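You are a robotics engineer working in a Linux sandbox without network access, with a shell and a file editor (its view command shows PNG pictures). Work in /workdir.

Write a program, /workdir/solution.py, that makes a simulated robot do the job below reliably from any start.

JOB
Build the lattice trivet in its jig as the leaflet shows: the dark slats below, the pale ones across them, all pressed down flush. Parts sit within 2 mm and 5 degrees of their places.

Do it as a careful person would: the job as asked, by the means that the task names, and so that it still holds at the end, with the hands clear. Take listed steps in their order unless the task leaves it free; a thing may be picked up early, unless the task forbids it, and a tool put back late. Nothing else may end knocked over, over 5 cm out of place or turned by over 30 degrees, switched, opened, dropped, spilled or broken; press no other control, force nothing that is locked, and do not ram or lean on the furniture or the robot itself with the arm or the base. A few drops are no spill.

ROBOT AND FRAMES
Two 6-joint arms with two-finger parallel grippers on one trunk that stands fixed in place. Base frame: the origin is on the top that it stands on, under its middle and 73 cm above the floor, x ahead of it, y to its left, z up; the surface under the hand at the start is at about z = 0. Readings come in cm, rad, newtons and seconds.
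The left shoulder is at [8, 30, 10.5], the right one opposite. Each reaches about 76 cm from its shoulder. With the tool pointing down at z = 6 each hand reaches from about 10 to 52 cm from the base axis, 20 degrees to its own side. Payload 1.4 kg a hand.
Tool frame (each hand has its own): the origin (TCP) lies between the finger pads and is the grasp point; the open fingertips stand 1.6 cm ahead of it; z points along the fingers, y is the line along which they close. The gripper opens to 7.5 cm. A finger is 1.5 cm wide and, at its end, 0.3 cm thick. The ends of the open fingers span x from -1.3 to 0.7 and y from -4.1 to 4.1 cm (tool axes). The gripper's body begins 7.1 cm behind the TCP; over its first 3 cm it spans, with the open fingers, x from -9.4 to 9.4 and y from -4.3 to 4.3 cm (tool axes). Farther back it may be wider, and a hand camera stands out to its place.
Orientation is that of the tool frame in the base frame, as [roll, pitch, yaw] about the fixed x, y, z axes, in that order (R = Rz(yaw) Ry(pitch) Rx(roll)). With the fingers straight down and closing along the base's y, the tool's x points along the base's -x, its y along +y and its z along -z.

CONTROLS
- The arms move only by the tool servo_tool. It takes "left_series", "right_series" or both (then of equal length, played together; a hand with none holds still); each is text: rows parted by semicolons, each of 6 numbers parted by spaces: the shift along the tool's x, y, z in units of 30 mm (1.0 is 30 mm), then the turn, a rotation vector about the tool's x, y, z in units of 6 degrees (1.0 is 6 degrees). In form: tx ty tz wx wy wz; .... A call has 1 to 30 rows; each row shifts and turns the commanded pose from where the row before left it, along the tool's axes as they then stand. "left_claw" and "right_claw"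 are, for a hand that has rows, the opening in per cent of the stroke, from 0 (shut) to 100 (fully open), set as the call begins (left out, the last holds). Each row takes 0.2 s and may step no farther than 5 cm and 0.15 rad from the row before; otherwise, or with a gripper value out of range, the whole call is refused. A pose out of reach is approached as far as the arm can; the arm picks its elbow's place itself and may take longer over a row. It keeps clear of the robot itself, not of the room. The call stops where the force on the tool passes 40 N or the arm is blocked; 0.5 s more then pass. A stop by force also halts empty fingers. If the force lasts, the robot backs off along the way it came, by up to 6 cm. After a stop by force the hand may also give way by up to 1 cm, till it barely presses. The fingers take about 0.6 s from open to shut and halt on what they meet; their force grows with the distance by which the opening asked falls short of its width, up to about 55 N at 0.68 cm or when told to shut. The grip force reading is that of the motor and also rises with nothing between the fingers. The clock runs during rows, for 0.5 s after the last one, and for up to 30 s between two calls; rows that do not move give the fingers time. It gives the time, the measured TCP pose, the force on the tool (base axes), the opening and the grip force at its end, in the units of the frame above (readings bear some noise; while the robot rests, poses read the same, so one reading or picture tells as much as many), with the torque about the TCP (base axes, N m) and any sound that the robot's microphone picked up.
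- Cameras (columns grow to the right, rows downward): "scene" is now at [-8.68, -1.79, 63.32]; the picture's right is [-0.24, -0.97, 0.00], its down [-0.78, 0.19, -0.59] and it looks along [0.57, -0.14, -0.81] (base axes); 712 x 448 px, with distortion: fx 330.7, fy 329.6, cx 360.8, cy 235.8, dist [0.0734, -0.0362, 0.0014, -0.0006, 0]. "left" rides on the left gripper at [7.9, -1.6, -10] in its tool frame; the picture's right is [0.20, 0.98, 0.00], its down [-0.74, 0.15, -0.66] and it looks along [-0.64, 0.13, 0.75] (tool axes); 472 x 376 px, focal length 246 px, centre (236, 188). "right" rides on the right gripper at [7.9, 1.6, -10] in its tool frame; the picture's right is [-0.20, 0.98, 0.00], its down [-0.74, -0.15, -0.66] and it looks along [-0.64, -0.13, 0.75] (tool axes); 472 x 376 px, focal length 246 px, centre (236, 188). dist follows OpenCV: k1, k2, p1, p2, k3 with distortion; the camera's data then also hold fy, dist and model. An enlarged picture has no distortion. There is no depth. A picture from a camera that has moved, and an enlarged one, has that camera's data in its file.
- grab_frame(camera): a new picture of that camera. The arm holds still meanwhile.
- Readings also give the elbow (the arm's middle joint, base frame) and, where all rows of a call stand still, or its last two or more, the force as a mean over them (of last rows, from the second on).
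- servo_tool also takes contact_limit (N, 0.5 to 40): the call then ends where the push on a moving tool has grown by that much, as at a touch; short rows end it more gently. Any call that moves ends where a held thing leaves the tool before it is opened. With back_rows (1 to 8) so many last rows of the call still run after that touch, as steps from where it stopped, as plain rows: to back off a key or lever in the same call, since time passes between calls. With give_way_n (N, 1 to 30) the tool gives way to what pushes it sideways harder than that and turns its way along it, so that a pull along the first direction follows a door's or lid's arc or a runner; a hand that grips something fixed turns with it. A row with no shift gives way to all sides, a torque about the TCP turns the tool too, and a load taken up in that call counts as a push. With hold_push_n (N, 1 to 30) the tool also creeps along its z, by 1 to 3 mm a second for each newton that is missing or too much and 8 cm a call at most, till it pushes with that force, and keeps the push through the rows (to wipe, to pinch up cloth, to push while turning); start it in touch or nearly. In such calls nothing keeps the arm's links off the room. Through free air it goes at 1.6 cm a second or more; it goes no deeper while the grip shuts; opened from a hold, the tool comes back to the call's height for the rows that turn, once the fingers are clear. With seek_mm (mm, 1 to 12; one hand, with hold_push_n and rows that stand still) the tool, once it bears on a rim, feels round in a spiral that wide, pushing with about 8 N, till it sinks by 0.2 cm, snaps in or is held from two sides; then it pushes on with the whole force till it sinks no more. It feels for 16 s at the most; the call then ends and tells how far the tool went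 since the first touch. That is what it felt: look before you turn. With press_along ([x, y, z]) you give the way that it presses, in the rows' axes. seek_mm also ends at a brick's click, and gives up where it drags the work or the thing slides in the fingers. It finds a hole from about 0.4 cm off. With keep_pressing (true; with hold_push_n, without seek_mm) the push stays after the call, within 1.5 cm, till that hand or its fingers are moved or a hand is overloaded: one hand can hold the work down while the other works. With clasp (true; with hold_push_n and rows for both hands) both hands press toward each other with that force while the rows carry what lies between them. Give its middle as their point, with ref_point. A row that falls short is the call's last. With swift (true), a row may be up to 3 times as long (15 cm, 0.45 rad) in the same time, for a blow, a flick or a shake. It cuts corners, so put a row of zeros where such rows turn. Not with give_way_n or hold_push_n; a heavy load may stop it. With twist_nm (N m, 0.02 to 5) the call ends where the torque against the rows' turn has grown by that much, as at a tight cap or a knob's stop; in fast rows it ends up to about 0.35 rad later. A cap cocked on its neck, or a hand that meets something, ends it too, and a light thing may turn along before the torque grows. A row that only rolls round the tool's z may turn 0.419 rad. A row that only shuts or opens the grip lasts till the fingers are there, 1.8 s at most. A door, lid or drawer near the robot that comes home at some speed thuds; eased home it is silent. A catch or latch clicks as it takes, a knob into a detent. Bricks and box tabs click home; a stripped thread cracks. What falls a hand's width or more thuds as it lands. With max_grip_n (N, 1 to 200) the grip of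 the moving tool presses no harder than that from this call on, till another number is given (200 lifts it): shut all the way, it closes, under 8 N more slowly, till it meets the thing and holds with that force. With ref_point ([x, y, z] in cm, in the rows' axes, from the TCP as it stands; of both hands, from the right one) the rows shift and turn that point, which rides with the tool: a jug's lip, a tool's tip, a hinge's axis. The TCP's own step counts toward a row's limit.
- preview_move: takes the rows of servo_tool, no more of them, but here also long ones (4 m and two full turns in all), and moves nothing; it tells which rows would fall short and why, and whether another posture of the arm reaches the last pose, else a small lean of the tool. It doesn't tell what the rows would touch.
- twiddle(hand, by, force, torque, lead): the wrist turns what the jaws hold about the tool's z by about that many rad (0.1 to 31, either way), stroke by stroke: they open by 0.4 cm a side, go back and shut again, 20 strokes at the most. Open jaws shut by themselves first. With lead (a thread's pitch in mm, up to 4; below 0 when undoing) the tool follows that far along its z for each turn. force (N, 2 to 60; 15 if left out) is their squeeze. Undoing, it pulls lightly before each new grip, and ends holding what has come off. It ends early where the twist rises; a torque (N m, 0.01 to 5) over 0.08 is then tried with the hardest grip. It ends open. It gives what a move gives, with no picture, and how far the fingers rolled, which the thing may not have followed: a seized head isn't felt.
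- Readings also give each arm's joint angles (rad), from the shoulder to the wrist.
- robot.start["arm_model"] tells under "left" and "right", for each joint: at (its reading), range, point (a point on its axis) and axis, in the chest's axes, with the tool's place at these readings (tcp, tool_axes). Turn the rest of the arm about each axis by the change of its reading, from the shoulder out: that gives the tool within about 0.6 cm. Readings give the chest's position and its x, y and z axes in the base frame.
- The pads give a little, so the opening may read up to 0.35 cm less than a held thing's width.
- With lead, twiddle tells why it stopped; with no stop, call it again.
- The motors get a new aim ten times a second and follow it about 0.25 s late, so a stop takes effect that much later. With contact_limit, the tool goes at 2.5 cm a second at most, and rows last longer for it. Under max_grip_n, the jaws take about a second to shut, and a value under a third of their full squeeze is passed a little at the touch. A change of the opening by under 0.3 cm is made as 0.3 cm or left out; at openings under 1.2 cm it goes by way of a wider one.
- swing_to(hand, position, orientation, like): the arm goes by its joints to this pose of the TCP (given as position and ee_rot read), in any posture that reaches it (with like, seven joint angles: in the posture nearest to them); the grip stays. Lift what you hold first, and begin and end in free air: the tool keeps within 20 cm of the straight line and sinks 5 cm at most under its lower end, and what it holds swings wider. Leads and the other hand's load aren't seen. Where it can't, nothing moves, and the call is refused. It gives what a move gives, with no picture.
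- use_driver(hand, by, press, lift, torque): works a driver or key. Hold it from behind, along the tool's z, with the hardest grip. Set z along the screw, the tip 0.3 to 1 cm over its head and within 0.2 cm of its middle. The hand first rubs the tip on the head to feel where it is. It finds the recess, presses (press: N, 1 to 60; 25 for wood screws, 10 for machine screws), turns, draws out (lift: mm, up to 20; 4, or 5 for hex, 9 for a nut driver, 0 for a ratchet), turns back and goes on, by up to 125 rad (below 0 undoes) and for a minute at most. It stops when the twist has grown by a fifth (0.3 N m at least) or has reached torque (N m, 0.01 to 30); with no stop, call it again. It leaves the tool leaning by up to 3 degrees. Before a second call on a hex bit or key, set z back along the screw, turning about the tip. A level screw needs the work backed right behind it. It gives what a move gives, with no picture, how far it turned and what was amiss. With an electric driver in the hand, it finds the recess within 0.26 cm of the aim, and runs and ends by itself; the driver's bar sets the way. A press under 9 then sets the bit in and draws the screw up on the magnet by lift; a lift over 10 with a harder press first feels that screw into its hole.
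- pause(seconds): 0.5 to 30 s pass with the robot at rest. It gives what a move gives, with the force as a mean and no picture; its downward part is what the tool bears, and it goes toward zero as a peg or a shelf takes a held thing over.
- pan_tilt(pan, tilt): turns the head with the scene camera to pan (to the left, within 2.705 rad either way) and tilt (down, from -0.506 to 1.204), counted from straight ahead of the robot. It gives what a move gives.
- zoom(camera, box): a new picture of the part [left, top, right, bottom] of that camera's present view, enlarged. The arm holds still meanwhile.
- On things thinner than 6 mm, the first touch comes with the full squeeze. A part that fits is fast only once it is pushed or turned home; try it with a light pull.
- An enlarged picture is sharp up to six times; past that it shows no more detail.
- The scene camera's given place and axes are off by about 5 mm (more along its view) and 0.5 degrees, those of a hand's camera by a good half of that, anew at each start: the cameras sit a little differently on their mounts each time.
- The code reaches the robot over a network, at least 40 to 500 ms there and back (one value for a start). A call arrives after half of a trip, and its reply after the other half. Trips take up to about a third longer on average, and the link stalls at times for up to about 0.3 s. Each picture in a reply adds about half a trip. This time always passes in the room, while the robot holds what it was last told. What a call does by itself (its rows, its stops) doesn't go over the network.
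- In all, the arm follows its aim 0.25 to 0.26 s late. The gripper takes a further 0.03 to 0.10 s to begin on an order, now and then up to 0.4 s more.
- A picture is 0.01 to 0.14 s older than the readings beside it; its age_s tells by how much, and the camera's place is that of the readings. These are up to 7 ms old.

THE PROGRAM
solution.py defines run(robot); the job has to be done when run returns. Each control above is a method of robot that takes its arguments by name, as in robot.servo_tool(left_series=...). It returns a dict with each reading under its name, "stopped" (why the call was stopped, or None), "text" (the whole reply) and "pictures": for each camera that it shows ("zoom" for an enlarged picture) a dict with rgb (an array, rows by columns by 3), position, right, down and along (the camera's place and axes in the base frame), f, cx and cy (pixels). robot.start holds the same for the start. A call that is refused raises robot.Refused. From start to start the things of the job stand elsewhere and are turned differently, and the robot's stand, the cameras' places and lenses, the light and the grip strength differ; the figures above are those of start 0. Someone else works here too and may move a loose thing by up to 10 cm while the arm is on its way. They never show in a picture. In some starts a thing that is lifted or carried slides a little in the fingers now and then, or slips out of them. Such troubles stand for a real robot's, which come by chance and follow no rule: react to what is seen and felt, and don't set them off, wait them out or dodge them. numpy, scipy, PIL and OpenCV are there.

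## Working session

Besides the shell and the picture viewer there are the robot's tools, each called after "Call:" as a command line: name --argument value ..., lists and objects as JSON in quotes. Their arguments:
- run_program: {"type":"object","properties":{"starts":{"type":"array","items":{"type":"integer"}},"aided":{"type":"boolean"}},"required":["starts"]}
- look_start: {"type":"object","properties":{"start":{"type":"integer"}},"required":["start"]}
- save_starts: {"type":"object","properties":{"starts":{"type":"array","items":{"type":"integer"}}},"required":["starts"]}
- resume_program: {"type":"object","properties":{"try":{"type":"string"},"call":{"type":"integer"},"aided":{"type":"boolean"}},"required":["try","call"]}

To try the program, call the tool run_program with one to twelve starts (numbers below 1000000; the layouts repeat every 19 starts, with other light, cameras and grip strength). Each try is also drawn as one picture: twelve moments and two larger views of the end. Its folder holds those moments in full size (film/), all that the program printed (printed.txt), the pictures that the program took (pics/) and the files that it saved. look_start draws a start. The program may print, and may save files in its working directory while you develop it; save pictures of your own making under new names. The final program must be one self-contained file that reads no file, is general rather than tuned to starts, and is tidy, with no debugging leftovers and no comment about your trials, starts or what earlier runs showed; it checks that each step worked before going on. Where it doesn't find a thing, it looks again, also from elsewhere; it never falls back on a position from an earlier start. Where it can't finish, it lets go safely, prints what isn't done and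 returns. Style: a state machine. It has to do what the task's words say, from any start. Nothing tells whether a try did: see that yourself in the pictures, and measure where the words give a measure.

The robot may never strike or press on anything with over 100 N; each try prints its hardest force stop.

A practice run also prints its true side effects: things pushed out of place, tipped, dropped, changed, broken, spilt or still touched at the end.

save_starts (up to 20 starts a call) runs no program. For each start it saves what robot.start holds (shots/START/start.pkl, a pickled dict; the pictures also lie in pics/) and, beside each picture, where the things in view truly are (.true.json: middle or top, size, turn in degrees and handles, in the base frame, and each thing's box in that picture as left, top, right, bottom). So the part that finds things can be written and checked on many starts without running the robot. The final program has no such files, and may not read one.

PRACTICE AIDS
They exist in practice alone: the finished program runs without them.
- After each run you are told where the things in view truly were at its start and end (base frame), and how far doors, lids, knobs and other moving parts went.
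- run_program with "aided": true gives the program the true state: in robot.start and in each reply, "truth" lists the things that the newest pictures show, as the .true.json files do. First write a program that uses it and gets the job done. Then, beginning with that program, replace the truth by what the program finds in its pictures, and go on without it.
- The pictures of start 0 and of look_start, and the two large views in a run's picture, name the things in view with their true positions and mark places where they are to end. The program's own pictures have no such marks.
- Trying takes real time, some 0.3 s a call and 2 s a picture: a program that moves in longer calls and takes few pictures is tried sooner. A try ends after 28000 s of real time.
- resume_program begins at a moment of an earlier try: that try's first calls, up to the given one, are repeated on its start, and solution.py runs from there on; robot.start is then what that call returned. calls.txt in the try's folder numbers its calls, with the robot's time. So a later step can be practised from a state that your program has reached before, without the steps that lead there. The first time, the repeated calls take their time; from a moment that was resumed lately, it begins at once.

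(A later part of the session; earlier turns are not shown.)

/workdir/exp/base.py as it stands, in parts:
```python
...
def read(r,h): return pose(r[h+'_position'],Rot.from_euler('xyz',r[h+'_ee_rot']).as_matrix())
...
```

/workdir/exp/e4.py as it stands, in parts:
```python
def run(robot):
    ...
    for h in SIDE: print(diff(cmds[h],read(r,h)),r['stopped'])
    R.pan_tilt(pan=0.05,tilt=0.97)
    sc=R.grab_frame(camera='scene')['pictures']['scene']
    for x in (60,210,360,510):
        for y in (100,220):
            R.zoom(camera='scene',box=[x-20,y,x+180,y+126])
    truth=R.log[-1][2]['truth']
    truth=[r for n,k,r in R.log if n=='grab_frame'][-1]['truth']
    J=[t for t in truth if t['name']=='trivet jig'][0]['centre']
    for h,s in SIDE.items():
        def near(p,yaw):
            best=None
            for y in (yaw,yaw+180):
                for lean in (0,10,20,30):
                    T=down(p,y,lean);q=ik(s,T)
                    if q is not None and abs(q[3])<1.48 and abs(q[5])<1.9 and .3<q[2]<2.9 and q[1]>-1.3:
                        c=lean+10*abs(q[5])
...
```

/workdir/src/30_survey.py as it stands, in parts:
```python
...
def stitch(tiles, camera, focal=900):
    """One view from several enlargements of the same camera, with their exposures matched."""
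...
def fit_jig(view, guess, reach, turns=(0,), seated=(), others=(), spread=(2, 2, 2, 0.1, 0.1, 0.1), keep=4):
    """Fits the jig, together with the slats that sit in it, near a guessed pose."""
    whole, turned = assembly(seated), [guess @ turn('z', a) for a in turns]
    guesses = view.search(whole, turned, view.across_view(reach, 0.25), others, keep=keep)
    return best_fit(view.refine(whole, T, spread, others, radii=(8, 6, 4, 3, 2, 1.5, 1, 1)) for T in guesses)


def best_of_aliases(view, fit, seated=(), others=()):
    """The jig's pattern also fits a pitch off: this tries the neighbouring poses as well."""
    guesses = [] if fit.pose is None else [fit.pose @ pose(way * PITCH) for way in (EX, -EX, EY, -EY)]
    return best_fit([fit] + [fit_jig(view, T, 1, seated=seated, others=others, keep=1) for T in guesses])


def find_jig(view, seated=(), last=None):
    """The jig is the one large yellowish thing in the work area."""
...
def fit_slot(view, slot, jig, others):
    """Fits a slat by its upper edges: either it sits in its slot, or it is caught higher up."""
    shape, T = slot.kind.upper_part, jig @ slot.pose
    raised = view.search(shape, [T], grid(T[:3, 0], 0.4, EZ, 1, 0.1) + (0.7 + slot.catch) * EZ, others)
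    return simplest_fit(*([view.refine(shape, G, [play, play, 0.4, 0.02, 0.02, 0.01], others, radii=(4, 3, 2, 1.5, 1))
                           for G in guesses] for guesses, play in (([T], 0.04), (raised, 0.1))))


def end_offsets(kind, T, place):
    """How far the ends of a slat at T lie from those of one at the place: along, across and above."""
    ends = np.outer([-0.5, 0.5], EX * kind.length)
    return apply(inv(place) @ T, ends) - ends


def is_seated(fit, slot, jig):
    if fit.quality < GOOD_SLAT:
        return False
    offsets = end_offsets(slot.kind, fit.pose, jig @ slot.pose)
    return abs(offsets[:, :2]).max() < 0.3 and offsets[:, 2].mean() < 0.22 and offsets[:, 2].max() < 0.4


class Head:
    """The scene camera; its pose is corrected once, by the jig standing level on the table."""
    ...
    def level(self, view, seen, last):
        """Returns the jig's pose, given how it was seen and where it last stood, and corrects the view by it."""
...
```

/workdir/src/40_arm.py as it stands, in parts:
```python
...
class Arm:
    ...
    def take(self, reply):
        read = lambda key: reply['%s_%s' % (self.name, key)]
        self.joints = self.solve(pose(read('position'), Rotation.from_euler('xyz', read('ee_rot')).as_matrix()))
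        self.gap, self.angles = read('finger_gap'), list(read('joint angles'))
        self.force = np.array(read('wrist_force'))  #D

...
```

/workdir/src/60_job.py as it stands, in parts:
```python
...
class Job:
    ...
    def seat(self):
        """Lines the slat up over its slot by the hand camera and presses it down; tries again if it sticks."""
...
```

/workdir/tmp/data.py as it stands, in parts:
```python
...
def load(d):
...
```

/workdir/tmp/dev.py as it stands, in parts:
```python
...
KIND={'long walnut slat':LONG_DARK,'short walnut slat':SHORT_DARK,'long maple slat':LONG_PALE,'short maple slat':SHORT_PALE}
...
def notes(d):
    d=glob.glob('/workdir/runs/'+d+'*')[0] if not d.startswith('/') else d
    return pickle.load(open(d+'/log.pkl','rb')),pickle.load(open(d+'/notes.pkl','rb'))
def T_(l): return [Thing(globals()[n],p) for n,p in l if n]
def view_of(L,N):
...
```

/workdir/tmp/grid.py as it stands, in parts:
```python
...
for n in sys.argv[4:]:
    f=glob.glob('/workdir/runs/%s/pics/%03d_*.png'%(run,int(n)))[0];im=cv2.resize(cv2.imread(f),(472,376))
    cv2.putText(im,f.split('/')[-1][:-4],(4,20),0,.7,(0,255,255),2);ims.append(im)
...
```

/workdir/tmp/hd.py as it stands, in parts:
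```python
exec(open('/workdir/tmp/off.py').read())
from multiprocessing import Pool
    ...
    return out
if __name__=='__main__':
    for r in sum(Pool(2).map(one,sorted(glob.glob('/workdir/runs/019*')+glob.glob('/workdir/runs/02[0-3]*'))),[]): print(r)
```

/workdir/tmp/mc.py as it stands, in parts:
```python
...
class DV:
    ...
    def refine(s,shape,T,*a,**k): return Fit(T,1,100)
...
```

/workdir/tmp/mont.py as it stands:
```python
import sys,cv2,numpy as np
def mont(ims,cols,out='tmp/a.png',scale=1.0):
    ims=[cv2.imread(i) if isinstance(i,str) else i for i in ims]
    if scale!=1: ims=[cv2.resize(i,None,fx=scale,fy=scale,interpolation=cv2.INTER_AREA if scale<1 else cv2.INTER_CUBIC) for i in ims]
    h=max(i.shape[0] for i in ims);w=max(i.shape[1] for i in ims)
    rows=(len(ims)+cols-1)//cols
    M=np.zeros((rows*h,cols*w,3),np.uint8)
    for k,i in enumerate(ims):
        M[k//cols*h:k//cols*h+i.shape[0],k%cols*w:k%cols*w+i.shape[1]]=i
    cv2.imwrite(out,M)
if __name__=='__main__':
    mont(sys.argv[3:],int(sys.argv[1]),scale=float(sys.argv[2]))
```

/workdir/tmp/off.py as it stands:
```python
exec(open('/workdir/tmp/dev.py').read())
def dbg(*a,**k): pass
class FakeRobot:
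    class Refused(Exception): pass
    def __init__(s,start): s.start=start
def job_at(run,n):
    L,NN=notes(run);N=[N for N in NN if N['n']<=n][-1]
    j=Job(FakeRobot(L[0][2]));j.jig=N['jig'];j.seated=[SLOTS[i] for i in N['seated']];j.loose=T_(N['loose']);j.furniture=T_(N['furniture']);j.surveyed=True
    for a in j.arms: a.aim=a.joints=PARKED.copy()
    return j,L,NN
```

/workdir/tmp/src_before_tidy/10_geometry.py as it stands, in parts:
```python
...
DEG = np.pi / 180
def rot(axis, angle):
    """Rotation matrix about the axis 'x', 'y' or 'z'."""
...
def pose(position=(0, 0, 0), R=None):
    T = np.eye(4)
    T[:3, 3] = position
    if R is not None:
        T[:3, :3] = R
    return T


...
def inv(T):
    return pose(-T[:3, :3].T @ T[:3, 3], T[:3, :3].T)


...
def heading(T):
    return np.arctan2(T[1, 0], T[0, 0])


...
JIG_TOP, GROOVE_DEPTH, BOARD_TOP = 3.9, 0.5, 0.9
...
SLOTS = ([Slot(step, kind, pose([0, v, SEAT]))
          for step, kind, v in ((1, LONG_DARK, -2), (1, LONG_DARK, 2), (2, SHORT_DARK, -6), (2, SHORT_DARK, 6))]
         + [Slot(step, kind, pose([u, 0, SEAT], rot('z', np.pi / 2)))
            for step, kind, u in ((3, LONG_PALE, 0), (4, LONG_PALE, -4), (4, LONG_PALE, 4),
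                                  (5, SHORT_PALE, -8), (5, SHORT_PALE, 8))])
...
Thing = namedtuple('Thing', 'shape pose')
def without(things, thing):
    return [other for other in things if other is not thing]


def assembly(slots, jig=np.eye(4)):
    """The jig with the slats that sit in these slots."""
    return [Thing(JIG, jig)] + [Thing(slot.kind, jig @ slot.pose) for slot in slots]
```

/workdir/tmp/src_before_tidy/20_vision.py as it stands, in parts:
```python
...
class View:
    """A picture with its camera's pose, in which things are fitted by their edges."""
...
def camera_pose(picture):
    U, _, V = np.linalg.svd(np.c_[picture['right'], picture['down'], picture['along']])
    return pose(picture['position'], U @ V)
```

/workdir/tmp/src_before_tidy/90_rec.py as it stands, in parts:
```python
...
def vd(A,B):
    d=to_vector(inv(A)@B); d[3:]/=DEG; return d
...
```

```bash
cd /workdir; sed -n 150,180p src/20_vision.py; sed -n 135,160p src/10_geometry.py; cat tmp/dev.py | head -40; cat > tmp/insp.py <<'E'
exec(open('/workdir/tmp/off.py').read())
import json,os
from multiprocessing import Pool
def pic(f):
    d=json.load(open(f[:-4]+'.json'));d['rgb']=cv2.imread(f)[...,::-1].copy();return d
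def surveys(d):
    fs=sorted(glob.glob(d+'/pics/*_zoom.png'));G=[]
    for f in fs:
        n=int(os.path.basename(f)[:3])
        if G and n==G[-1][-1][0]+1: G[-1].append((n,f))
        else: G.append([(n,f)])
    return [[f for n,f in g] for g in G]
def hview(fs,corr=None):
    t=[pic(f) for f in fs];return stitch(t,camera_pose(t[0])@(pose() if corr is None else corr))
CAP=[]
sf=simplest_fit
def simplest_fit(*g): CAP[:]=g; return sf(*g)
if __name__=='__main__':
    d='/workdir/runs/024_start103';S=surveys(d);h=Head(None);jig=None
    for k,fs in enumerate(S):
        seated=[[],[],[],SLOTS[:4],SLOTS,SLOTS][k]
        v=hview(fs,h.correction);f=find_jig(v,seated,jig);jig=h.level(v,f.pose,jig)
        print(k,'%.2f'%f.quality,jig[:3,3])
        if k>=4:
            for s in SLOTS[4:]:
                f=fit_slot(v,s,jig,assembly(without(list(SLOTS),s),jig))
                print('  ',SLOTS.index(s),is_seated(f,s,jig))
                for g in CAP:
                    for f in g: print('       %.2f/%d'%f[1:],end_offsets(s.kind,f.pose,jig@s.pose).ravel())
E
python tmp/insp.py
```

```text
                score[np.linalg.norm(shifts - shifts[k], axis=1) < 0.8] = -np.inf
        return [T for _, T in sorted(found, key=lambda f: -f[0])[:keep]]

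    def refine(self, shape, T, spread, others=(), radii=(6, 4, 3, 2, 1.5, 1), prior=None):
        """Fits a thing's pose; spread tells how far it may lie from the prior, in its own axes.

        Blur shifts all edges of one sort alike; these shifts are fitted along with the pose.
        """
        prior = T if prior is None else prior
        stiffness = np.diag(1 / np.square(np.r_[spread, [EDGE_SHIFT] * 4]))
        for radius in radii:
            line = self.outline(shape, T, others)
            if len(line.points) < 10:
                return Fit(T, 0, 0)
            offsets, merit = self.edges_near(line, radius)
            J = np.c_[self.jacobian(line, T), line.cues, ~line.cues.any(1)]
            pull, d = np.r_[to_vector(inv(T) @ prior), np.zeros(4)], np.zeros(10)
            for _ in range(5):
                w = line.weights * merit / (1 + (2 * (offsets - J @ d) / radius) ** 2) ** 2
                d = np.linalg.solve(J.T @ (J * w[:, None]) + stiffness, J.T @ (w * offsets) + stiffness @ pull)
            T = T @ from_vector(d[:6])
        match = merit * np.exp(-0.5 * (offsets - J @ d) ** 2)
        return Fit(T, np.average(match, weights=line.weights), line.weights.sum())

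    def across_view(self, reach, step):
        """A grid of shifts at right angles to the line of sight."""
        return grid(self.camera[:3, 0], reach, self.camera[:3, 1], reach, step)


def grid(axis_a, reach_a, axis_b, reach_b, step):
    a, b = np.meshgrid(*(np.arange(-(r // step), r // step + 1) * step for r in (reach_a, reach_b)))
        boxes = [[(a, -THICK / 2, min(0, z * HIGH / 2)), (b, THICK / 2, max(0, z * HIGH / 2))] for a, b, z in spans]
        super().__init__(look, edges, boxes)
        self.upper_part = Shape(look, [e for e in edges if e[0][2] + e[1][2] > -HIGH / 2 - 0.1], boxes)


LONG_DARK = Slat('long dark slat', 'dark', 21.0, 5)
SHORT_DARK = Slat('short dark slat', 'dark', 13.5, 3)
LONG_PALE = Slat('long pale slat', 'pale', 17.5, 4)
SHORT_PALE = Slat('short pale slat', 'pale', 9.5, 2)


class Slot:
    """The place of a slat in the jig's frame, and the leaflet's step that fills it.

    A slat that is a little off its place is caught at the height 'catch' above it.
    """

    def __init__(self, step, kind, place):
        self.step, self.kind, self.pose = step, kind, place
        self.catch = GROOVE_DEPTH if kind.look == 'dark' else HIGH / 2


SEAT = HIGH / 2 - GROOVE_DEPTH
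SLOTS = ([Slot(step, kind, pose([0, v, SEAT]))
          for step, kind, v in ((1, LONG_DARK, -2), (1, LONG_DARK, 2), (2, SHORT_DARK, -6), (2, SHORT_DARK, 6))]
         + [Slot(step, kind, pose([u, 0, SEAT], rot('z', np.pi / 2)))
import glob,sys,pickle,time
sys.path.insert(0,'/workdir/tmp')
for _f in sorted(glob.glob('/workdir/src/[0-8]*.py')): exec(compile(open(_f).read(),_f,'exec'))
from mont import mont
import data
np.set_printoptions(precision=2,suppress=True,linewidth=200)
KIND={'long walnut slat':LONG_DARK,'short walnut slat':SHORT_DARK,'long maple slat':LONG_PALE,'short maple slat':SHORT_PALE}
def draw(view,things,scale=2,im=None,occl=True):
    if im is None: im=cv2.resize(np.clip(view.rgb,0,255).astype(np.uint8)[...,::-1],None,fx=scale,fy=scale,interpolation=cv2.INTER_CUBIC)
    for t in things:
        l=view.outline(t.shape,t.pose,[o for o in things if o is not t] if occl else [])
        for p,c in zip(l.pixels,l.cues):
            col=(0,255,0) if c[1] else (255,0,0) if c[0] else (0,255,255) if c[2] else (255,0,255)
            cv2.circle(im,tuple(np.round(((p+.5)*scale-.5)*16).astype(int)),14,col,-1,cv2.LINE_AA,4)
    return im
def vd(A,B):
    d=to_vector(inv(A)@B); d[3:]/=DEG; return d
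def world(l):
    W=pickle.load(open('/workdir/tmp/worlds.pkl','rb'))
    T=[Thing(globals()[n],p) for n,p in W[l][0]]
    return T[0].pose,[t for t in T if not isinstance(t.shape,Slat)],[t for t in T if isinstance(t.shape,Slat)]
def topdown(things,text='',k=3.2,extra=()):
    im=np.full((int(66*k),int(130*k),3),225,np.uint8)
    P=lambda X:np.c_[(68-X[:,1])*k,(64-X[:,0])*k]
    for t in FIXTURES+list(things):
        for b in t.shape.boxes:
            c=apply(t.pose,np.array(list(itertools.product(*b.T))))
            col={'robot':(90,90,90),'jig':(90,190,220),'board':(190,160,130),'leaflet':(255,255,255),'dark':(20,40,100),'pale':(0,150,0)}.get(t.shape.look,(0,0,0))
            if isinstance(t.shape,Slat) and attitude(t.pose): col=(0,0,255) if attitude(t.pose)%2 else (255,0,255)
            cv2.fillConvexPoly(im,cv2.convexHull((P(c)*16).astype(np.int32)),col,cv2.LINE_AA,4)
    for X,col in extra:
        for p in P(X): cv2.circle(im,tuple(int(a) for a in p),1,col,-1)
    cv2.putText(im,text,(4,16),0,.55,(0,0,0),2);cv2.rectangle(im,(0,0),im.shape[1::-1],(0,0,0),1)
    return im
def notes(d):
    d=glob.glob('/workdir/runs/'+d+'*')[0] if not d.startswith('/') else d
    return pickle.load(open(d+'/log.pkl','rb')),pickle.load(open(d+'/notes.pkl','rb'))
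def T_(l): return [Thing(globals()[n],p) for n,p in l if n]
def view_of(L,N):
    n=N['n'];name,k,r=L[n]
0 0.75 [40.34  2.71  3.9 ]
1 0.72 [46.28  2.37  3.9 ]
2 0.72 [46.28  2.37  3.9 ]
3 0.69 [46.28  2.37  3.9 ]
4 0.75 [46.28  2.37  3.9 ]
   4 False
       0.86/100 [ 0.   -0.01 -0.03  0.    0.01 -0.05]
       0.93/99 [ 0.43 -0.01  0.38  0.43  0.01  0.46]
       0.81/99 [-0.4   0.    0.99 -0.4   0.02  0.98]
       0.80/103 [0.3  0.01 1.68 0.3  0.02 1.67]
   5 True
       0.84/88 [ 0.   -0.02 -0.04  0.    0.01 -0.04]
       0.84/107 [ 0.43 -0.03  0.37  0.43 -0.01  0.47]
       0.72/105 [-0.4  -0.07  0.92 -0.4  -0.04  0.92]
       0.72/116 [ 0.3  -0.1   1.56  0.3  -0.06  1.56]
   6 True
       0.82/78 [ 0.   -0.01 -0.03  0.    0.   -0.06]
       0.82/107 [0.43 0.02 0.37 0.43 0.04 0.43]
       0.72/106 [-0.4   0.07  0.99 -0.4   0.08  0.94]
       0.71/114 [0.3  0.11 1.62 0.3  0.13 1.58]
   7 True
       0.82/49 [ 0.    0.   -0.05  0.   -0.01 -0.04]
       0.81/64 [ 0.43 -0.04  0.38  0.43 -0.06  0.41]
       0.60/61 [-0.4  -0.09  0.8  -0.4  -0.1   0.8 ]
       0.61/64 [ 0.2  -0.16  1.36  0.2  -0.16  1.35]
   8 True
       0.83/49 [ 0.   -0.   -0.08  0.   -0.02 -0.05]
       0.80/64 [0.43 0.04 0.37 0.43 0.02 0.4 ]
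       0.60/61 [-0.4   0.1   0.74 -0.4   0.07  0.75]
       0.63/64 [0.31 0.16 1.19 0.31 0.13 1.2 ]
5 0.74 [46.28  2.37  3.9 ]
   4 True
       0.86/84 [ 0.   -0.01 -0.04  0.   -0.01 -0.05]
       0.86/107 [ 0.43 -0.01  0.37  0.43 -0.    0.46]
       0.74/108 [-0.4   0.    0.98 -0.4   0.    0.97]
       0.75/118 [0.4  0.01 1.76 0.4  0.01 1.75]
   5 True
       0.84/89 [ 0.   -0.01 -0.04  0.    0.01 -0.03]
       0.84/107 [ 0.43 -0.02  0.37  0.43 -0.01  0.47]
       0.72/105 [-0.4  -0.06  0.93 -0.4  -0.03  0.93]
       0.73/116 [ 0.3  -0.08  1.59  0.3  -0.06  1.59]
   6 True
       0.83/96 [ 0.   -0.02 -0.01  0.   -0.   -0.04]
       0.82/107 [0.43 0.   0.39 0.43 0.03 0.46]
       0.73/106 [-0.4   0.06  1.03 -0.4   0.08  0.96]
       0.71/112 [0.29 0.11 1.67 0.29 0.13 1.6 ]
   7 True
       0.79/49 [ 0.    0.   -0.06  0.    0.01 -0.05]
       0.79/64 [ 0.43 -0.04  0.37  0.43 -0.04  0.41]
       0.60/61 [-0.4  -0.1   0.8  -0.4  -0.08  0.81]
       0.62/64 [ 0.3  -0.16  1.38  0.3  -0.15  1.38]
   8 True
       0.83/51 [ 0.   -0.01 -0.06  0.   -0.01 -0.03]
       0.80/64 [0.43 0.02 0.4  0.43 0.03 0.42]
       0.60/61 [-0.4   0.07  0.78 -0.4   0.08  0.78]
       0.62/64 [0.3  0.14 1.26 0.3  0.15 1.25]
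```

```bash
cd /workdir; sed -n 40,60p tmp/dev.py; cat src/90_rec.py; grep -n "def look" -A14 src/40_arm.py; cat > tmp/v109.py <<'E'
exec(open('/workdir/tmp/insp.py').read().split("if __name__")[0])
d='/workdir/runs/024_start109'
def tipped(slot,T): return [T@pose([0.25*e,0,slot.catch/2],rot('y',-e*slot.catch/slot.kind.length)) for e in (-1,1)]
def report(v,s,jig,others):
    f=fit_slot(v,s,jig,others);print('  slot',SLOTS.index(s),is_seated(f,s,jig))
    for g in CAP:
        for f in g: print('       %.2f/%d'%f[1:],end_offsets(s.kind,f.pose,jig@s.pose).ravel())
    for G in tipped(s,jig@s.pose):
        f=v.refine(s.kind.upper_part,G,[.1,.04,.1,.02,.005,.005],others,radii=(4,3,2,1.5,1));print('   tip %.2f/%d'%f[1:],end_offsets(s.kind,f.pose,jig@s.pose).ravel())
S=surveys(d);h=Head(None);jig=None
for k,fs in enumerate(S[:4]):
    seated=[[],[],SLOTS[:4],SLOTS[:4]][k]
    v=hview(fs,h.correction);f=find_jig(v,seated,jig);jig=h.level(v,f.pose,jig);print(k,f.quality,jig[:3,3],heading(jig)/DEG)
    if k>=2:
        for s in SLOTS[:2]: report(v,s,jig,assembly(without(list(SLOTS[:4]),s),jig))
s=min(SLOTS[:2],key=lambda s:(jig@s.pose)[0,3])
for n,seated in ((86,[]),(129,[]),(252,without(list(SLOTS[:4]),s))):
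    p=pic(glob.glob(d+'/pics/%03d_*.png'%n)[0]);v=View(p,camera_pose(p))
    tool=np.array(p['position']);me=[Thing(s.kind,jig@s.pose)]
    f=fit_jig(v,jig,5,np.array([-6,-3,0,3,6])*DEG,seated+[s]);f=best_of_aliases(v,f,seated+[s])
    f=fit_jig(v,f.pose,.8,seated=seated,others=[Thing(s.kind,f.pose@s.pose)],spread=(0.5, 0.5, 0.3, 0.01, 0.01, 0.03),keep=1)
    print(n,f.quality,vd(jig,f.pose));report(v,s,f.pose,assembly(seated,f.pose))
E
python tmp/v109.py
```

```text
    n=N['n'];name,k,r=L[n]
    if name=='zoom':
        tiles=[]
        while L[n][0]=='zoom': tiles.insert(0,L[n][2]['pictures']['zoom']);n-=1
        v=stitch(tiles,N['camera']) if len(tiles)>1 or True else View(tiles[0],N['camera'])
    else:
        while L[n][0]!='grab_frame': n-=1
        v=View(L[n][2]['pictures'][L[n][1]['camera']],N['camera'])
    if v.hidden.size<=len(N['hidden'])*8<v.hidden.size+8: v.hidden=np.unpackbits(N['hidden'])[:v.hidden.size].reshape(v.hidden.shape)
    return v
def scatter(x,y,c=None,title='',w=300,h=260):
    im=np.full((h,w,3),255,np.uint8);x=np.array(x);y=np.array(y)
    sx=max(abs(x).max(),1e-6)*1.05;sy=max(abs(y).max(),1e-6)*1.05
    cv2.line(im,(w//2,0),(w//2,h),(200,200,200));cv2.line(im,(0,h//2),(w,h//2),(200,200,200))
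    for i,(a,b) in enumerate(zip(x,y)): cv2.circle(im,(int(w/2*(1+a/sx)),int(h/2*(1-b/sy))),2,(200,0,0) if c is None or c[i]>0 else (0,0,200),-1)
    cv2.putText(im,'%s x%.2f y%.2f'%(title,sx,sy),(3,14),0,.42,(0,0,0),1);cv2.rectangle(im,(0,0),(w,h),(0,0,0));return im

import pickle, time
np.set_printoptions(precision=2,suppress=True,linewidth=250)
class Rec:
    def __init__(s,robot): s.r=robot;s.log=[('start',{},robot.start)];s.Refused=robot.Refused;s.start=robot.start;s.n=0;s.notes=[];s.out=open('debug.txt','w');s.t0=time.time()
    def __getattr__(s,n):
        def f(**k):
            r=getattr(s.r,n)(**k); s.n+=1; s.log.append((n,k,r))
            if r.get('stopped') or any('reach' in x or 'sound' in x or 'hear' in x for x in r): print(s.n,'REPLY',[l for l in r['text'].split('\n') if not l.startswith(('left_','right_','chest','head'))],file=s.out)
            return r
        return f
    def save(s): pickle.dump(s.log,open('log.pkl','wb'));pickle.dump(s.notes,open('notes.pkl','wb'));s.out.close()
def vd(A,B):
    d=to_vector(inv(A)@B); d[3:]/=DEG; return d
NAMES={JIG:'JIG',BOARD:'BOARD',LEAFLET:'LEAFLET',LONG_DARK:'LONG_DARK',SHORT_DARK:'SHORT_DARK',LONG_PALE:'LONG_PALE',SHORT_PALE:'SHORT_PALE'}
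def dbg(job,*a,view=None,things=None):
    R=job.robot
    if a[0]=='>': a=a+('t %.0f cpu %.0f'%(time.time()-R.t0,time.process_time()),)
    print(R.n,*[str(x).replace('array','') for x in a],file=R.out,flush=True)
    if view is not None:
        things=[t for t in things or [] if t.pose is not None]
        R.notes.append(dict(n=R.n,tag=a[0],camera=view.camera,hidden=np.packbits(view.hidden),things=[(NAMES.get(t.shape),t.pose) for t in things],jig=job.jig,seated=[SLOTS.index(s) for s in job.seated],
            loose=[(NAMES[t.shape],t.pose) for t in job.loose],furniture=[(NAMES[t.shape],t.pose) for t in job.furniture],tools=[x.tool for x in job.arms],loads=[x.load and x.load.pose for x in job.arms]))
164:    def look(self):
165-        """A picture from the hand camera, with the hand itself left out of all fits."""
166-        picture = self.robot.grab_frame(camera=self.name)['pictures'][self.name]
167-        if not self.sightings:
168-            view = View(picture, self.fingertip_mount)
169-            guesses = view.search(FINGERTIPS, [pose()], view.across_view(1.4, 0.08))
170-            fit = best_fit(view.refine(FINGERTIPS, T, [0.4] * 3 + [0.004] * 3, prior=pose()) for T in guesses)
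171-            if fit.quality > 0.5:
172-                self.fingertip_mount = inv(fit.pose) @ self.fingertip_mount
173-        view = View(picture, self.tool @ self.mount())
174-        for side in (-1, 1):
175-            points = finger_points(self.gap, side)
176-            for part in (points[:, 2] > -1.2, points[:, 2] < -1.1):
177-                view.hide(apply(self.tool, points[part]))
178-        view.hidden[285:] = 1
0 0.7390502711159832 [40.68 -3.13  3.9 ] 89.86781910194482
1 0.7370781928799884 [40.68 -3.13  3.9 ] 89.86781910194482
2 0.6503548890960059 [40.68 -3.13  3.9 ] 89.86781910194482
  slot 0 True
       0.64/126 [-0.02 -0.02 -0.03 -0.02  0.01  0.  ]
       0.64/126 [-0.02 -0.02 -0.02 -0.02  0.02  0.02]
       0.16/128 [ 0.05 -0.01  1.25  0.05 -0.02  1.23]
       0.07/128 [-0.28 -0.01  2.02 -0.28 -0.01  2.03]
   tip 0.46/127 [-0.05  0.01  0.42 -0.06  0.01 -0.07]
   tip 0.49/127 [ 0.01  0.01 -0.09  0.    0.02  0.4 ]
  slot 1 False
       0.34/128 [-0.   -0.05  0.36 -0.    0.05  0.02]
       0.59/128 [-0.31 -0.04  0.39 -0.31  0.05  0.05]
       0.23/128 [ 0.38 -0.01  0.4   0.38  0.09  0.08]
       0.59/128 [-0.32 -0.02  0.44 -0.32  0.09  0.14]
   tip 0.59/127 [-0.3   0.01  0.47 -0.31  0.   -0.02]
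   tip 0.22/128 [-0.01 -0.01  0.   -0.01  0.01  0.49]
3 0.7092014707773157 [40.68 -3.13  3.9 ] 89.86781910194482
  slot 0 True
       0.64/126 [-0.01 -0.02 -0.03 -0.01  0.01  0.01]
       0.64/126 [-0.02 -0.02 -0.03 -0.02  0.02  0.02]
       0.16/128 [ 0.05 -0.01  1.26  0.05 -0.02  1.24]
       0.06/128 [-0.39  0.    1.92 -0.39 -0.03  2.03]
   tip 0.45/127 [-0.06  0.02  0.41 -0.06  0.   -0.07]
   tip 0.48/127 [ 0.01  0.01 -0.08  0.    0.02  0.41]
  slot 1 True
       0.60/126 [-0.03  0.01  0.02 -0.03  0.   -0.06]
       0.61/126 [-0.06 -0.02 -0.01 -0.06  0.03 -0.03]
       0.13/128 [ 0.05 -0.02  1.35  0.05 -0.01  1.3 ]
       0.08/128 [ 0.01  0.    1.9   0.01 -0.01  1.91]
   tip 0.49/127 [-0.08  0.04  0.36 -0.09  0.01 -0.11]
   tip 0.49/127 [-0.02  0.01 -0.09 -0.02  0.04  0.39]
86 0.6708624522665482 [ 0.78  1.07 -0.1   2.83  1.76  3.42]
  slot 1 False
       0.64/93 [-0.    0.08  0.61 -0.    0.01  0.32]
       0.64/93 [-0.01  0.09  0.6  -0.01  0.04  0.37]
       0.58/92 [0.37 0.11 0.84 0.37 0.14 0.94]
       0.56/96 [-0.4   0.06  0.35 -0.4   0.03  0.5 ]
   tip 0.62/93 [-0.22  0.06  0.48 -0.23 -0.02 -0.02]
   tip 0.44/92 [ 0.23  0.02 -0.01  0.23  0.04  0.48]
129 0.6013135300272812 [ 2.05  0.67  0.14 -1.72 -3.61  0.39]
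  slot 1 True
       0.61/103 [-0.    0.01 -0.12 -0.    0.01 -0.23]
       0.63/101 [-0.32  0.04  0.17 -0.32  0.05  0.05]
       0.38/103 [-0.24  0.13  1.08 -0.24  0.13  1.45]
       0.32/113 [0.45 0.08 0.92 0.45 0.07 0.89]
   tip 0.62/103 [-0.23  0.05  0.48 -0.24  0.02 -0.03]
   tip 0.39/110 [ 0.22  0.03 -0.03  0.22  0.01  0.47]
252 0.617152017407113 [ 2.14  0.43  0.38 -2.31 -3.78  0.34]
  slot 1 True
       0.60/101 [-0.   -0.04  0.11 -0.    0.04 -0.08]
       0.58/100 [-0.18 -0.01  0.2  -0.18  0.05  0.07]
       0.46/100 [-0.35  0.03  0.77 -0.35  0.08  0.83]
       0.34/103 [0.44 0.03 0.69 0.44 0.04 0.83]
   tip 0.59/100 [-0.19  0.    0.53 -0.2   0.04  0.03]
   tip 0.43/101 [ 0.23 -0.03 -0.01  0.22  0.02  0.48]
```

```bash
cd /workdir; cat > tmp/seatstat.py <<'E'
exec(open('/workdir/tmp/off.py').read())
from multiprocessing import Pool
CAP=[]
sf=simplest_fit
def simplest_fit(*g): CAP[:]=g; return sf(*g)
def truth_z(L,n,kind,place,jig):
    for m in range(n,max(n-8,0),-1):
        tr=L[m][2].get('truth') or []
        J=[x for x in tr if x['name']=='trivet jig'];c=[x for x in tr if KIND.get(x['name']) is kind]
        if J and c:
            p=place[:3,3]-jig[:3,3]+np.array(J[0]['centre'])*[1,1,0]+[0,0,JIG_TOP]
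            x=min(c,key=lambda x:np.linalg.norm(x['centre']-p))
            if np.linalg.norm(x['centre']-p)<2.5: return np.array(x['centre'])-p
def one(d):
    try: L,NN=notes(d)
    except Exception: return []
    out=[];last=None
    for N in NN:
        if N['tag'].startswith('jig q'): last=N
        if N['tag']=='survey' and N['seated']:
            v=view_of(L,N);jig=N['jig'];seated=[SLOTS[i] for i in N['seated']]
            v.hidden[:]=v.rgb.sum(2)==0
            todo=[(s,without(seated,s)) for s in seated if s.kind.look==seated[-1].kind.look];cam='head'
        elif N['tag']=='verify':
            v=view_of(L,N);t=T_(N['things'])[0];seated=[SLOTS[i] for i in N['seated']]
            s0=T_(last['things'])[-1];cam='hand'
            s=min((s for s in SLOTS if s.kind is t.shape and s not in seated),key=lambda s:np.linalg.norm((N['jig']@s.pose)[:3,3]-s0.pose[:3,3]))
            jig=s0.pose@inv(s.pose);todo=[(s,seated)]
        else: continue
        for s,rest in todo:
            f=fit_slot(v,s,jig,assembly(rest,jig))
            tz=truth_z(L,N['n'],s.kind,N['jig']@s.pose,N['jig'])
            out.append((d[-11:],N['n'],cam,SLOTS.index(s),tz,is_seated(f,s,jig),[[(g.quality,g.count,end_offsets(s.kind,g.pose,jig@s.pose)) for g in G] for G in CAP]))
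    return out
if __name__=='__main__':
    R=sum(Pool(2).map(one,sorted(glob.glob('/workdir/runs/01[5-9]*')+glob.glob('/workdir/runs/02[0-3]*'))),[])
    pickle.dump(R,open('/workdir/tmp/seat.pkl','wb'));print(len(R))
E
time python tmp/seatstat.py; python - <<'E'
import pickle,numpy as np
np.set_printoptions(precision=2,suppress=True,linewidth=200)
R=pickle.load(open('/workdir/tmp/seat.pkl','rb'))
for cam in('head','hand'):
  for dark in(1,0):
    r=[x for x in R if x[2]==cam and (x[3]<4)==dark and x[4] is not None]
    g=[x for x in r if x[4][2]<.06];z=np.array([x[6][0][0][2][:,2] for x in g])
    print(cam,'dark' if dark else 'pale',len(g),'of',len(r),'min end',np.percentile(z.min(1),[0,1,5,50]),'max end',np.percentile(z.max(1),[50,95,99,100]),'false alarms',sum(not x[5] for x in g))
    m=[max((f[0] for f in x[6][1]),default=0)-x[6][0][0][0] for x in g];print('   raised minus seated quality',np.percentile(m,[50,90,99,100]))
    for x in r:
        if (x[4][2]>=.06)or not x[5]: print('    ',x[:4],x[4],x[5],[('%.2f'%f[0],f[2][:,[0,2]].ravel()) for G in x[6] for f in G][:3])
E
```

```text
multiprocessing.pool.RemoteTraceback: 
"""
Traceback (most recent call last):
  File "/workdir/tmp/seatstat.py", line 27, in one
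    s=min((s for s in SLOTS if s.kind is t.shape and s not in seated),key=lambda s:np.linalg.norm((N['jig']@s.pose)[:3,3]-s0.pose[:3,3]))
ValueError: min() iterable argument is empty
"""

The above exception was the direct cause of the following exception:

Traceback (most recent call last):
  File "/workdir/tmp/seatstat.py", line 36, in <module>
    R=sum(Pool(2).map(one,sorted(glob.glob('/workdir/runs/01[5-9]*')+glob.glob('/workdir/runs/02[0-3]*'))),[])
          ~~~~~~~~~~~^^^^^^^^^^^^^^^^^^^^^^^^^^^^^^^^^^^^^^^^^^^^^^^^^^^^^^^^^^^^^^^^^^^^^^^^^^^^^^^^^^^^^
ValueError: min() iterable argument is empty

real	0m34.300s
user	1m0.993s
sys	0m4.200s
Traceback (most recent call last):
  File "<stdin>", line 3, in <module>
FileNotFoundError: [Errno 2] No such file or directory: '/workdir/tmp/seat.pkl'
```

```bash
cd /workdir; sed -i "s#'/workdir/runs/01\[5-9\]\*'#'/workdir/runs/019*'#; s#if s.kind is t.shape and s not in seated)#if s.kind is s0.shape)#" tmp/seatstat.py; time python tmp/seatstat.py; cat > tmp/seatrep.py <<'E'
import pickle,numpy as np
np.set_printoptions(precision=2,suppress=True,linewidth=200)
R=pickle.load(open('/workdir/tmp/seat.pkl','rb'))
for cam in('head','hand'):
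  for dark in(1,0):
    r=[x for x in R if x[2]==cam and (x[3]<4)==dark and x[4] is not None]
    g=[x for x in r if x[4][2]<.06];z=np.array([x[6][0][0][2][:,2] for x in g])
    print(cam,'dark' if dark else 'pale',len(g),'of',len(r),'min end',np.percentile(z.min(1),[0,1,5,50]),'max end',np.percentile(z.max(1),[50,95,99,100]),'false alarms',sum(not x[5] for x in g))
    m=[max((f[0] for f in x[6][1]),default=0)-x[6][0][0][0] for x in g];print('   raised minus seated quality',np.percentile(m,[50,90,99,100]))
    for x in r:
        if (x[4][2]>=.06)or not x[5]: print('    ',x[:4],x[4],x[5],[('%.2f'%f[0],f[2][:,[0,2]].ravel()) for G in x[6] for f in G][:3])
E
python tmp/seatrep.py | sed 's/array//g' | head -60
```

```text
708
head dark 186 of 186 min end [-0.17 -0.13 -0.1  -0.05] max end [0.   0.13 0.15 0.19] false alarms 0
   raised minus seated quality [0.   0.01 0.02 0.02]
head pale 200 of 200 min end [-0.11 -0.1  -0.09 -0.04] max end [-0.02  0.04  0.06  0.07] false alarms 0
   raised minus seated quality [-0.02 -0.    0.01  0.02]
hand dark 141 of 146 min end [-0.32 -0.28 -0.16 -0.02] max end [0.09 0.31 0.38 0.46] false alarms 50
   raised minus seated quality [0.02 0.09 0.37 0.41]
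     ('/019_start0', 75, 'hand', 1) [-0.02 -0.05  0.  ] False [('0.55', ([0.01, 0.11, 0.01, 0.11])), ('0.60', ([0.38, 0.37, 0.37, 0.6 ])), ('0.59', ([-0.35, -0.02, -0.35, -0.17]))]
     ('/019_start0', 189, 'hand', 2) [ 0.05 -0.05  0.  ] False [('0.60', ([0.01, 0.29, 0.01, 0.2 ])), ('0.62', ([0.01, 0.31, 0.01, 0.2 ])), ('0.51', ([-0.4 ,  0.78, -0.41,  0.65]))]
     ('/019_start1', 180, 'hand', 3) [-0.    0.01  0.  ] False [('0.52', ([ 0.  , -0.04,  0.  , -0.08])), ('0.56', ([0.27, 0.21, 0.27, 0.3 ])), ('0.51', ([0.42, 0.42, 0.42, 0.57]))]
     ('/019_start1', 203, 'hand', 2) [ 0.   -0.01  0.  ] False [('0.58', ([0.01, 0.04, 0.01, 0.01])), ('0.62', ([0.19, 0.23, 0.19, 0.3 ])), ('0.53', ([0.42, 0.6 , 0.42, 0.63]))]
     ('/019_start2', 73, 'hand', 1) [ 0.04 -0.02  0.  ] False [('0.60', ([ 0.01, -0.04,  0.01,  0.08])), ('0.67', ([0.26, 0.21, 0.26, 0.42])), ('0.61', ([0.4 , 0.52, 0.4 , 0.74]))]
     ('/019_start2', 99, 'hand', 0) [-0.04  0.02  0.  ] False [('0.61', ([ 0.01, -0.08,  0.01, -0.09])), ('0.68', ([0.27, 0.19, 0.27, 0.28])), ('0.52', ([0.39, 0.9 , 0.39, 0.86]))]
     ('/019_start2', 196, 'hand', 2) [-0.02  0.05  0.  ] False [('0.58', ([ 0.  , -0.07,  0.  , -0.03])), ('0.65', ([0.37, 0.28, 0.37, 0.37])), ('0.63', ([0.42, 0.38, 0.42, 0.53]))]
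     ('/019_start9', 128, 'hand', 0) [-0.07 -0.06  0.  ] False [('0.59', ([ 0.01, -0.06,  0.01, -0.1 ])), ('0.66', ([0.27, 0.18, 0.27, 0.27])), ('0.51', ([0.36, 0.86, 0.36, 0.8 ]))]
     ('/019_start9', 153, 'hand', 3) [ 0.   -0.02  0.  ] False [('0.53', ([-0.  , -0.07, -0.  , -0.14])), ('0.58', ([0.26, 0.21, 0.26, 0.25])), ('0.53', ([0.4 , 0.49, 0.4 , 0.55]))]
     ('020_start41', 71, 'hand', 1) [-0.   -0.32  0.3 ] False [('0.58', ([ 0.  ,  0.87, -0.  ,  0.58])), ('0.57', ([-0.03,  0.85, -0.03,  0.77])), ('0.56', ([0.37, 1.14, 0.37, 1.34]))]
     ('020_start41', 130, 'hand', 0) [0.   0.02 0.  ] False [('0.57', ([ 0.02,  0.02,  0.02, -0.05])), ('0.66', ([0.3 , 0.31, 0.3 , 0.51])), ('0.64', ([0.43, 0.42, 0.43, 0.73]))]
     ('020_start41', 179, 'hand', 2) [0.   0.06 0.  ] False [('0.63', ([0.  , 0.31, 0.  , 0.27])), ('0.63', ([-0.  ,  0.32, -0.  ,  0.32])), ('0.58', ([0.39, 0.67, 0.39, 0.78]))]
     ('020_start43', 73, 'hand', 1) [-0.  0.  0.] False [('0.57', ([0.01, 0.14, 0.01, 0.32])), ('0.64', ([0.19, 0.34, 0.19, 0.55])), ('0.59', ([0.43, 0.58, 0.42, 0.88]))]
     ('020_start43', 98, 'hand', 0) [ 0. -0.  0.] False [('0.22', ([ 0.01, -0.02,  0.01,  0.02])), ('0.63', ([0.39, 0.28, 0.39, 0.48])), ('0.55', ([0.44, 0.65, 0.44, 0.69]))]
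     ('020_start43', 151, 'hand', 2) [ 0. -0.  0.] False [('0.54', ([0.01, 0.21, 0.01, 0.24])), ('0.60', ([0.3 , 0.44, 0.3 , 0.53])), ('0.50', ([0.44, 0.79, 0.44, 0.78]))]
     ('020_start44', 117, 'hand', 2) [ 0.17 -0.05  0.3 ] False [('0.56', ([-0.  ,  0.76, -0.  ,  0.65])), ('0.61', ([-0.19,  0.57, -0.19,  0.47])), ('0.55', ([0.16, 0.92, 0.16, 1.01]))]
     ('020_start44', 228, 'hand', 3) [-0.07 -0.05  0.  ] False [('0.52', ([-0.01, -0.15, -0.01, -0.16])), ('0.60', ([-0.26,  0.24, -0.26,  0.21])), ('0.51', ([-0.43,  0.65, -0.43,  0.6 ]))]
     ('020_start46', 144, 'hand', 3) [-0.    0.04  0.  ] False [('0.52', ([ 0.01, -0.04,  0.01, -0.06])), ('0.60', ([0.27, 0.22, 0.27, 0.32])), ('0.55', ([0.43, 0.47, 0.43, 0.53]))]
     ('020_start48', 93, 'hand', 0) [-0.04 -0.01  0.  ] False [('0.54', ([ 0.01,  0.03,  0.01, -0.02])), ('0.59', ([0.2 , 0.22, 0.2 , 0.28])), ('0.56', ([0.39, 0.37, 0.38, 0.81]))]
     ('020_start48', 151, 'hand', 2) [-0.01  0.07  0.  ] False [('0.54', ([ 0.01, -0.01,  0.01, -0.  ])), ('0.63', ([0.27, 0.25, 0.27, 0.34])), ('0.60', ([0.4 , 0.39, 0.39, 0.62]))]
     ('020_start49', 149, 'hand', 2) [-0.    0.01  0.  ] False [('0.66', ([0.01, 0.33, 0.  , 0.16])), ('0.65', ([0.2 , 0.45, 0.2 , 0.42])), ('0.64', ([0.43, 0.57, 0.43, 0.67]))]
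     ('020_start50', 126, 'hand', 0) [ 0.02 -0.    0.  ] False [('0.70', ([0.01, 0.37, 0.  , 0.13])), ('0.70', ([0.01, 0.36, 0.01, 0.14])), ('0.66', ([-0.39,  0.87, -0.4 ,  0.37]))]
     ('020_start50', 194, 'hand', 2) [ 0.27 -0.    0.3 ] False [('0.65', ([0.  , 0.71, 0.  , 0.86])), ('0.68', ([0.36, 0.3 , 0.36, 0.62])), ('0.63', ([-0.17,  0.96, -0.17,  0.97]))]
     ('021_start42', 76, 'hand', 1) [-0.   -0.01  0.  ] False [('0.47', ([ 0.01, -0.13,  0.01, -0.01])), ('0.58', ([0.27, 0.15, 0.27, 0.31])), ('0.41', ([0.41, 0.97, 0.41, 0.9 ]))]
     ('021_start42', 128, 'hand', 3) [-0.   -0.04  0.  ] False [('0.45', ([ 0.01, -0.06,  0.01, -0.18])), ('0.53', ([0.27, 0.24, 0.27, 0.36])), ('0.44', ([0.43, 0.55, 0.43, 0.58]))]
     ('021_start42', 150, 'hand', 2) [0.   0.04 0.  ] False [('0.51', ([ 0.01,  0.01,  0.01, -0.04])), ('0.57', ([0.27, 0.27, 0.27, 0.43])), ('0.48', ([0.42, 0.7 , 0.42, 0.76]))]
     ('021_start51', 198, 'hand', 2) [ 0.03 -0.03  0.  ] False [('0.66', ([-0.01,  0.31, -0.01,  0.39])), ('0.71', ([-0.18,  0.71, -0.18,  0.54])), ('0.68', ([-0.42,  0.95, -0.42,  0.71]))]
     ('021_start54', 163, 'hand', 3) [-0.03 -0.01  0.  ] False [('0.55', ([-0.01,  0.17, -0.01,  0.24])), ('0.64', ([0.08, 0.25, 0.08, 0.36])), ('0.59', ([0.39, 0.54, 0.39, 0.76]))]
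     ('021_start55', 137, 'hand', 3) [-0.    0.03  0.  ] False [('0.55', ([ 0.01, -0.06,  0.01, -0.11])), ('0.60', ([0.26, 0.21, 0.25, 0.31])), ('0.52', ([0.42, 0.52, 0.42, 0.54]))]
     ('021_start55', 159, 'hand', 2) [ 0.   -0.03  0.  ] False [('0.53', ([ 0.01, -0.04,  0.01,  0.06])), ('0.63', ([0.27, 0.23, 0.27, 0.37])), ('0.55', ([0.43, 0.56, 0.43, 0.62]))]
     ('021_start56', 69, 'hand', 1) [-0.    0.02  0.  ] False [('0.40', ([ 0.01, -0.04,  0.01,  0.05])), ('0.56', ([0.36, 0.31, 0.36, 0.61])), ('0.54', ([0.43, 0.46, 0.43, 0.81]))]
     ('021_start56', 93, 'hand', 0) [ 0.   -0.02  0.  ] False [('0.25', ([ 0.  , -0.08,  0.  , -0.03])), ('0.57', ([0.37, 0.25, 0.36, 0.66])), ('0.40', ([0.38, 1.46, 0.38, 1.46]))]
     ('021_start56', 130, 'hand', 3) [-0.01  0.07  0.  ] False [('0.29', ([ 0.01, -0.04,  0.01, -0.06])), ('0.59', ([0.36, 0.31, 0.36, 0.53])), ('0.50', ([0.43, 0.78, 0.43, 0.82]))]
     ('021_start56', 156, 'hand', 2) [ 0.01 -0.07  0.  ] False [('0.27', ([ 0.01,  0.04,  0.01, -0.13])), ('0.60', ([0.27, 0.34, 0.27, 0.54])), ('0.49', ([0.43, 1.02, 0.43, 1.03]))]
     ('021_start69', 174, 'hand', 2) [ 0.27 -0.    0.3 ] False [('0.49', ([-0.  ,  0.5 , -0.01,  0.73])), ('0.66', ([0.28, 0.27, 0.28, 0.55])), ('0.65', ([-0.27,  0.86, -0.28,  0.91]))]
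     ('022_start57', 75, 'hand', 1) [-0.02 -0.05  0.  ] False [('0.61', ([-0.  ,  0.23, -0.  ,  0.23])), ('0.61', ([0.1 , 0.29, 0.1 , 0.38])), ('0.57', ([0.38, 0.44, 0.38, 0.87]))]
     ('022_start57', 100, 'hand', 0) [-0.08 -0.35  0.3 ] False [('0.28', ([-0.01, -0.22, -0.01, -0.29])), ('0.46', ([-0.42,  0.08, -0.42, -0.01])), ('0.30', ([0.4 , 0.22, 0.4 , 0.22]))]
     ('022_start57', 208, 'hand', 2) [-0.05 -0.04  0.  ] False [('0.57', ([0.  , 0.09, 0.  , 0.22])), ('0.62', ([-0.08,  0.41, -0.08,  0.29])), ('0.59', ([-0.4 ,  0.78, -0.41,  0.53]))]
     ('022_start58', 69, 'hand', 1) [-0. -0.  0.] False [('0.60', ([ 0.02, -0.08,  0.02, -0.11])), ('0.68', ([0.27, 0.17, 0.26, 0.33])), ('0.60', ([0.39, 0.48, 0.39, 0.7 ]))]
     ('022_start59', 116, 'hand', 3) [0.03 0.02 0.  ] False [('0.55', ([0.01, 0.  , 0.01, 0.03])), ('0.64', ([0.21, 0.21, 0.21, 0.24])), ('0.58', ([0.4 , 0.47, 0.4 , 0.65]))]
     ('022_start60', 143, 'hand', 2) [0.01 0.04 0.  ] False [('0.59', ([0.  , 0.29, 0.  , 0.23])), ('0.60', ([0.1 , 0.37, 0.1 , 0.35])), ('0.58', ([0.38, 0.56, 0.38, 0.8 ]))]
     ('022_start61', 69, 'hand', 1) [-0.   -0.01  0.  ] False [('0.19', ([ 0.  , -0.08,  0.  , -0.04])), ('0.58', ([0.36, 0.23, 0.36, 0.45])), ('0.40', ([0.44, 1.04, 0.44, 0.93]))]
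     ('022_start61', 92, 'hand', 0) [0.   0.01 0.  ] False [('0.56', ([ 0.01, -0.01,  0.01,  0.  ])), ('0.60', ([0.24, 0.21, 0.24, 0.49])), ('0.43', ([0.37, 1.15, 0.37, 1.12]))]
     ('022_start62', 100, 'hand', 0) [0.   0.01 0.  ] False [('0.60', ([0.  , 0.3 , 0.  , 0.23])), ('0.61', ([0.09, 0.36, 0.09, 0.4 ])), ('0.56', ([0.39, 0.55, 0.39, 0.81]))]
     ('022_start62', 184, 'hand', 2) [0.   0.03 0.  ] False [('0.24', ([0.  , 0.19, 0.  , 0.23])), ('0.54', ([0.4 , 0.46, 0.4 , 0.59])), ('0.48', ([-0.35, -0.  , -0.35, -0.01]))]
     ('022_start72', 67, 'hand', 0) [0.04 0.01 0.  ] False [('0.61', ([-0.01,  0.2 , -0.01,  0.32])), ('0.63', ([-0.02,  0.21, -0.02,  0.33])), ('0.54', ([0.4 , 0.61, 0.4 , 0.77]))]
     ('023_start65', 71, 'hand', 1) [-0.   -0.01  0.  ] False [('0.57', ([ 0.01, -0.02,  0.01,  0.02])), ('0.62', ([0.18, 0.14, 0.18, 0.3 ])), ('0.56', ([0.42, 0.59, 0.42, 0.64]))]
     ('023_start65', 125, 'hand', 0) [0.   0.01 0.  ] False [('0.57', ([-0.01,  0.19, -0.01,  0.04])), ('0.65', ([-0.21,  0.36, -0.22,  0.22])), ('0.65', ([-0.41,  0.73, -0.41,  0.32]))]
     ('023_start65', 172, 'hand', 2) [0.   0.04 0.  ] False [('0.61', ([-0.01,  0.28, -0.01,  0.23])), ('0.59', ([-0.01,  0.29, -0.01,  0.3 ])), ('0.54', ([0.37, 0.56, 0.37, 0.78]))]
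     ('023_start67', 69, 'hand', 1) [-0.06 -0.08  0.  ] False [('0.47', ([ 0.01,  0.01,  0.01, -0.05])), ('0.58', ([0.19, 0.23, 0.19, 0.33])), ('0.49', ([0.41, 0.59, 0.41, 0.76]))]
     ('023_start67', 97, 'hand', 0) [-0.04 -0.02  0.  ] False [('0.53', ([ 0.01, -0.01,  0.01, -0.08])), ('0.58', ([0.17, 0.17, 0.17, 0.3 ])), ('0.48', ([0.38, 0.68, 0.38, 0.91]))]
     ('023_start68', 143, 'hand', 2) [-0.    0.02  0.  ] False [('0.59', ([0.  , 0.33, 0.  , 0.19])), ('0.59', ([0.11, 0.39, 0.11, 0.33])), ('0.59', ([0.41, 0.55, 0.41, 0.7 ]))]
     ('023_start70', 156, 'hand', 2) [ 0.04 -0.08  0.  ] False [('0.44', ([0.  , 0.46, 0.  , 0.32])), ('0.61', ([-0.3 ,  0.68, -0.3 ,  0.54])), ('0.62', ([-0.42,  0.89, -0.42,  0.62]))]
     ('023_start77', 70, 'hand', 1) [-0.   -0.01  0.  ] False [('0.60', ([ 0.01,  0.02,  0.01, -0.07])), ('0.65', ([0.2 , 0.19, 0.2 , 0.27])), ('0.58', ([0.43, 0.59, 0.43, 0.61]))]
real	0m30.693s
user	0m54.648s
sys	0m2.560s
```

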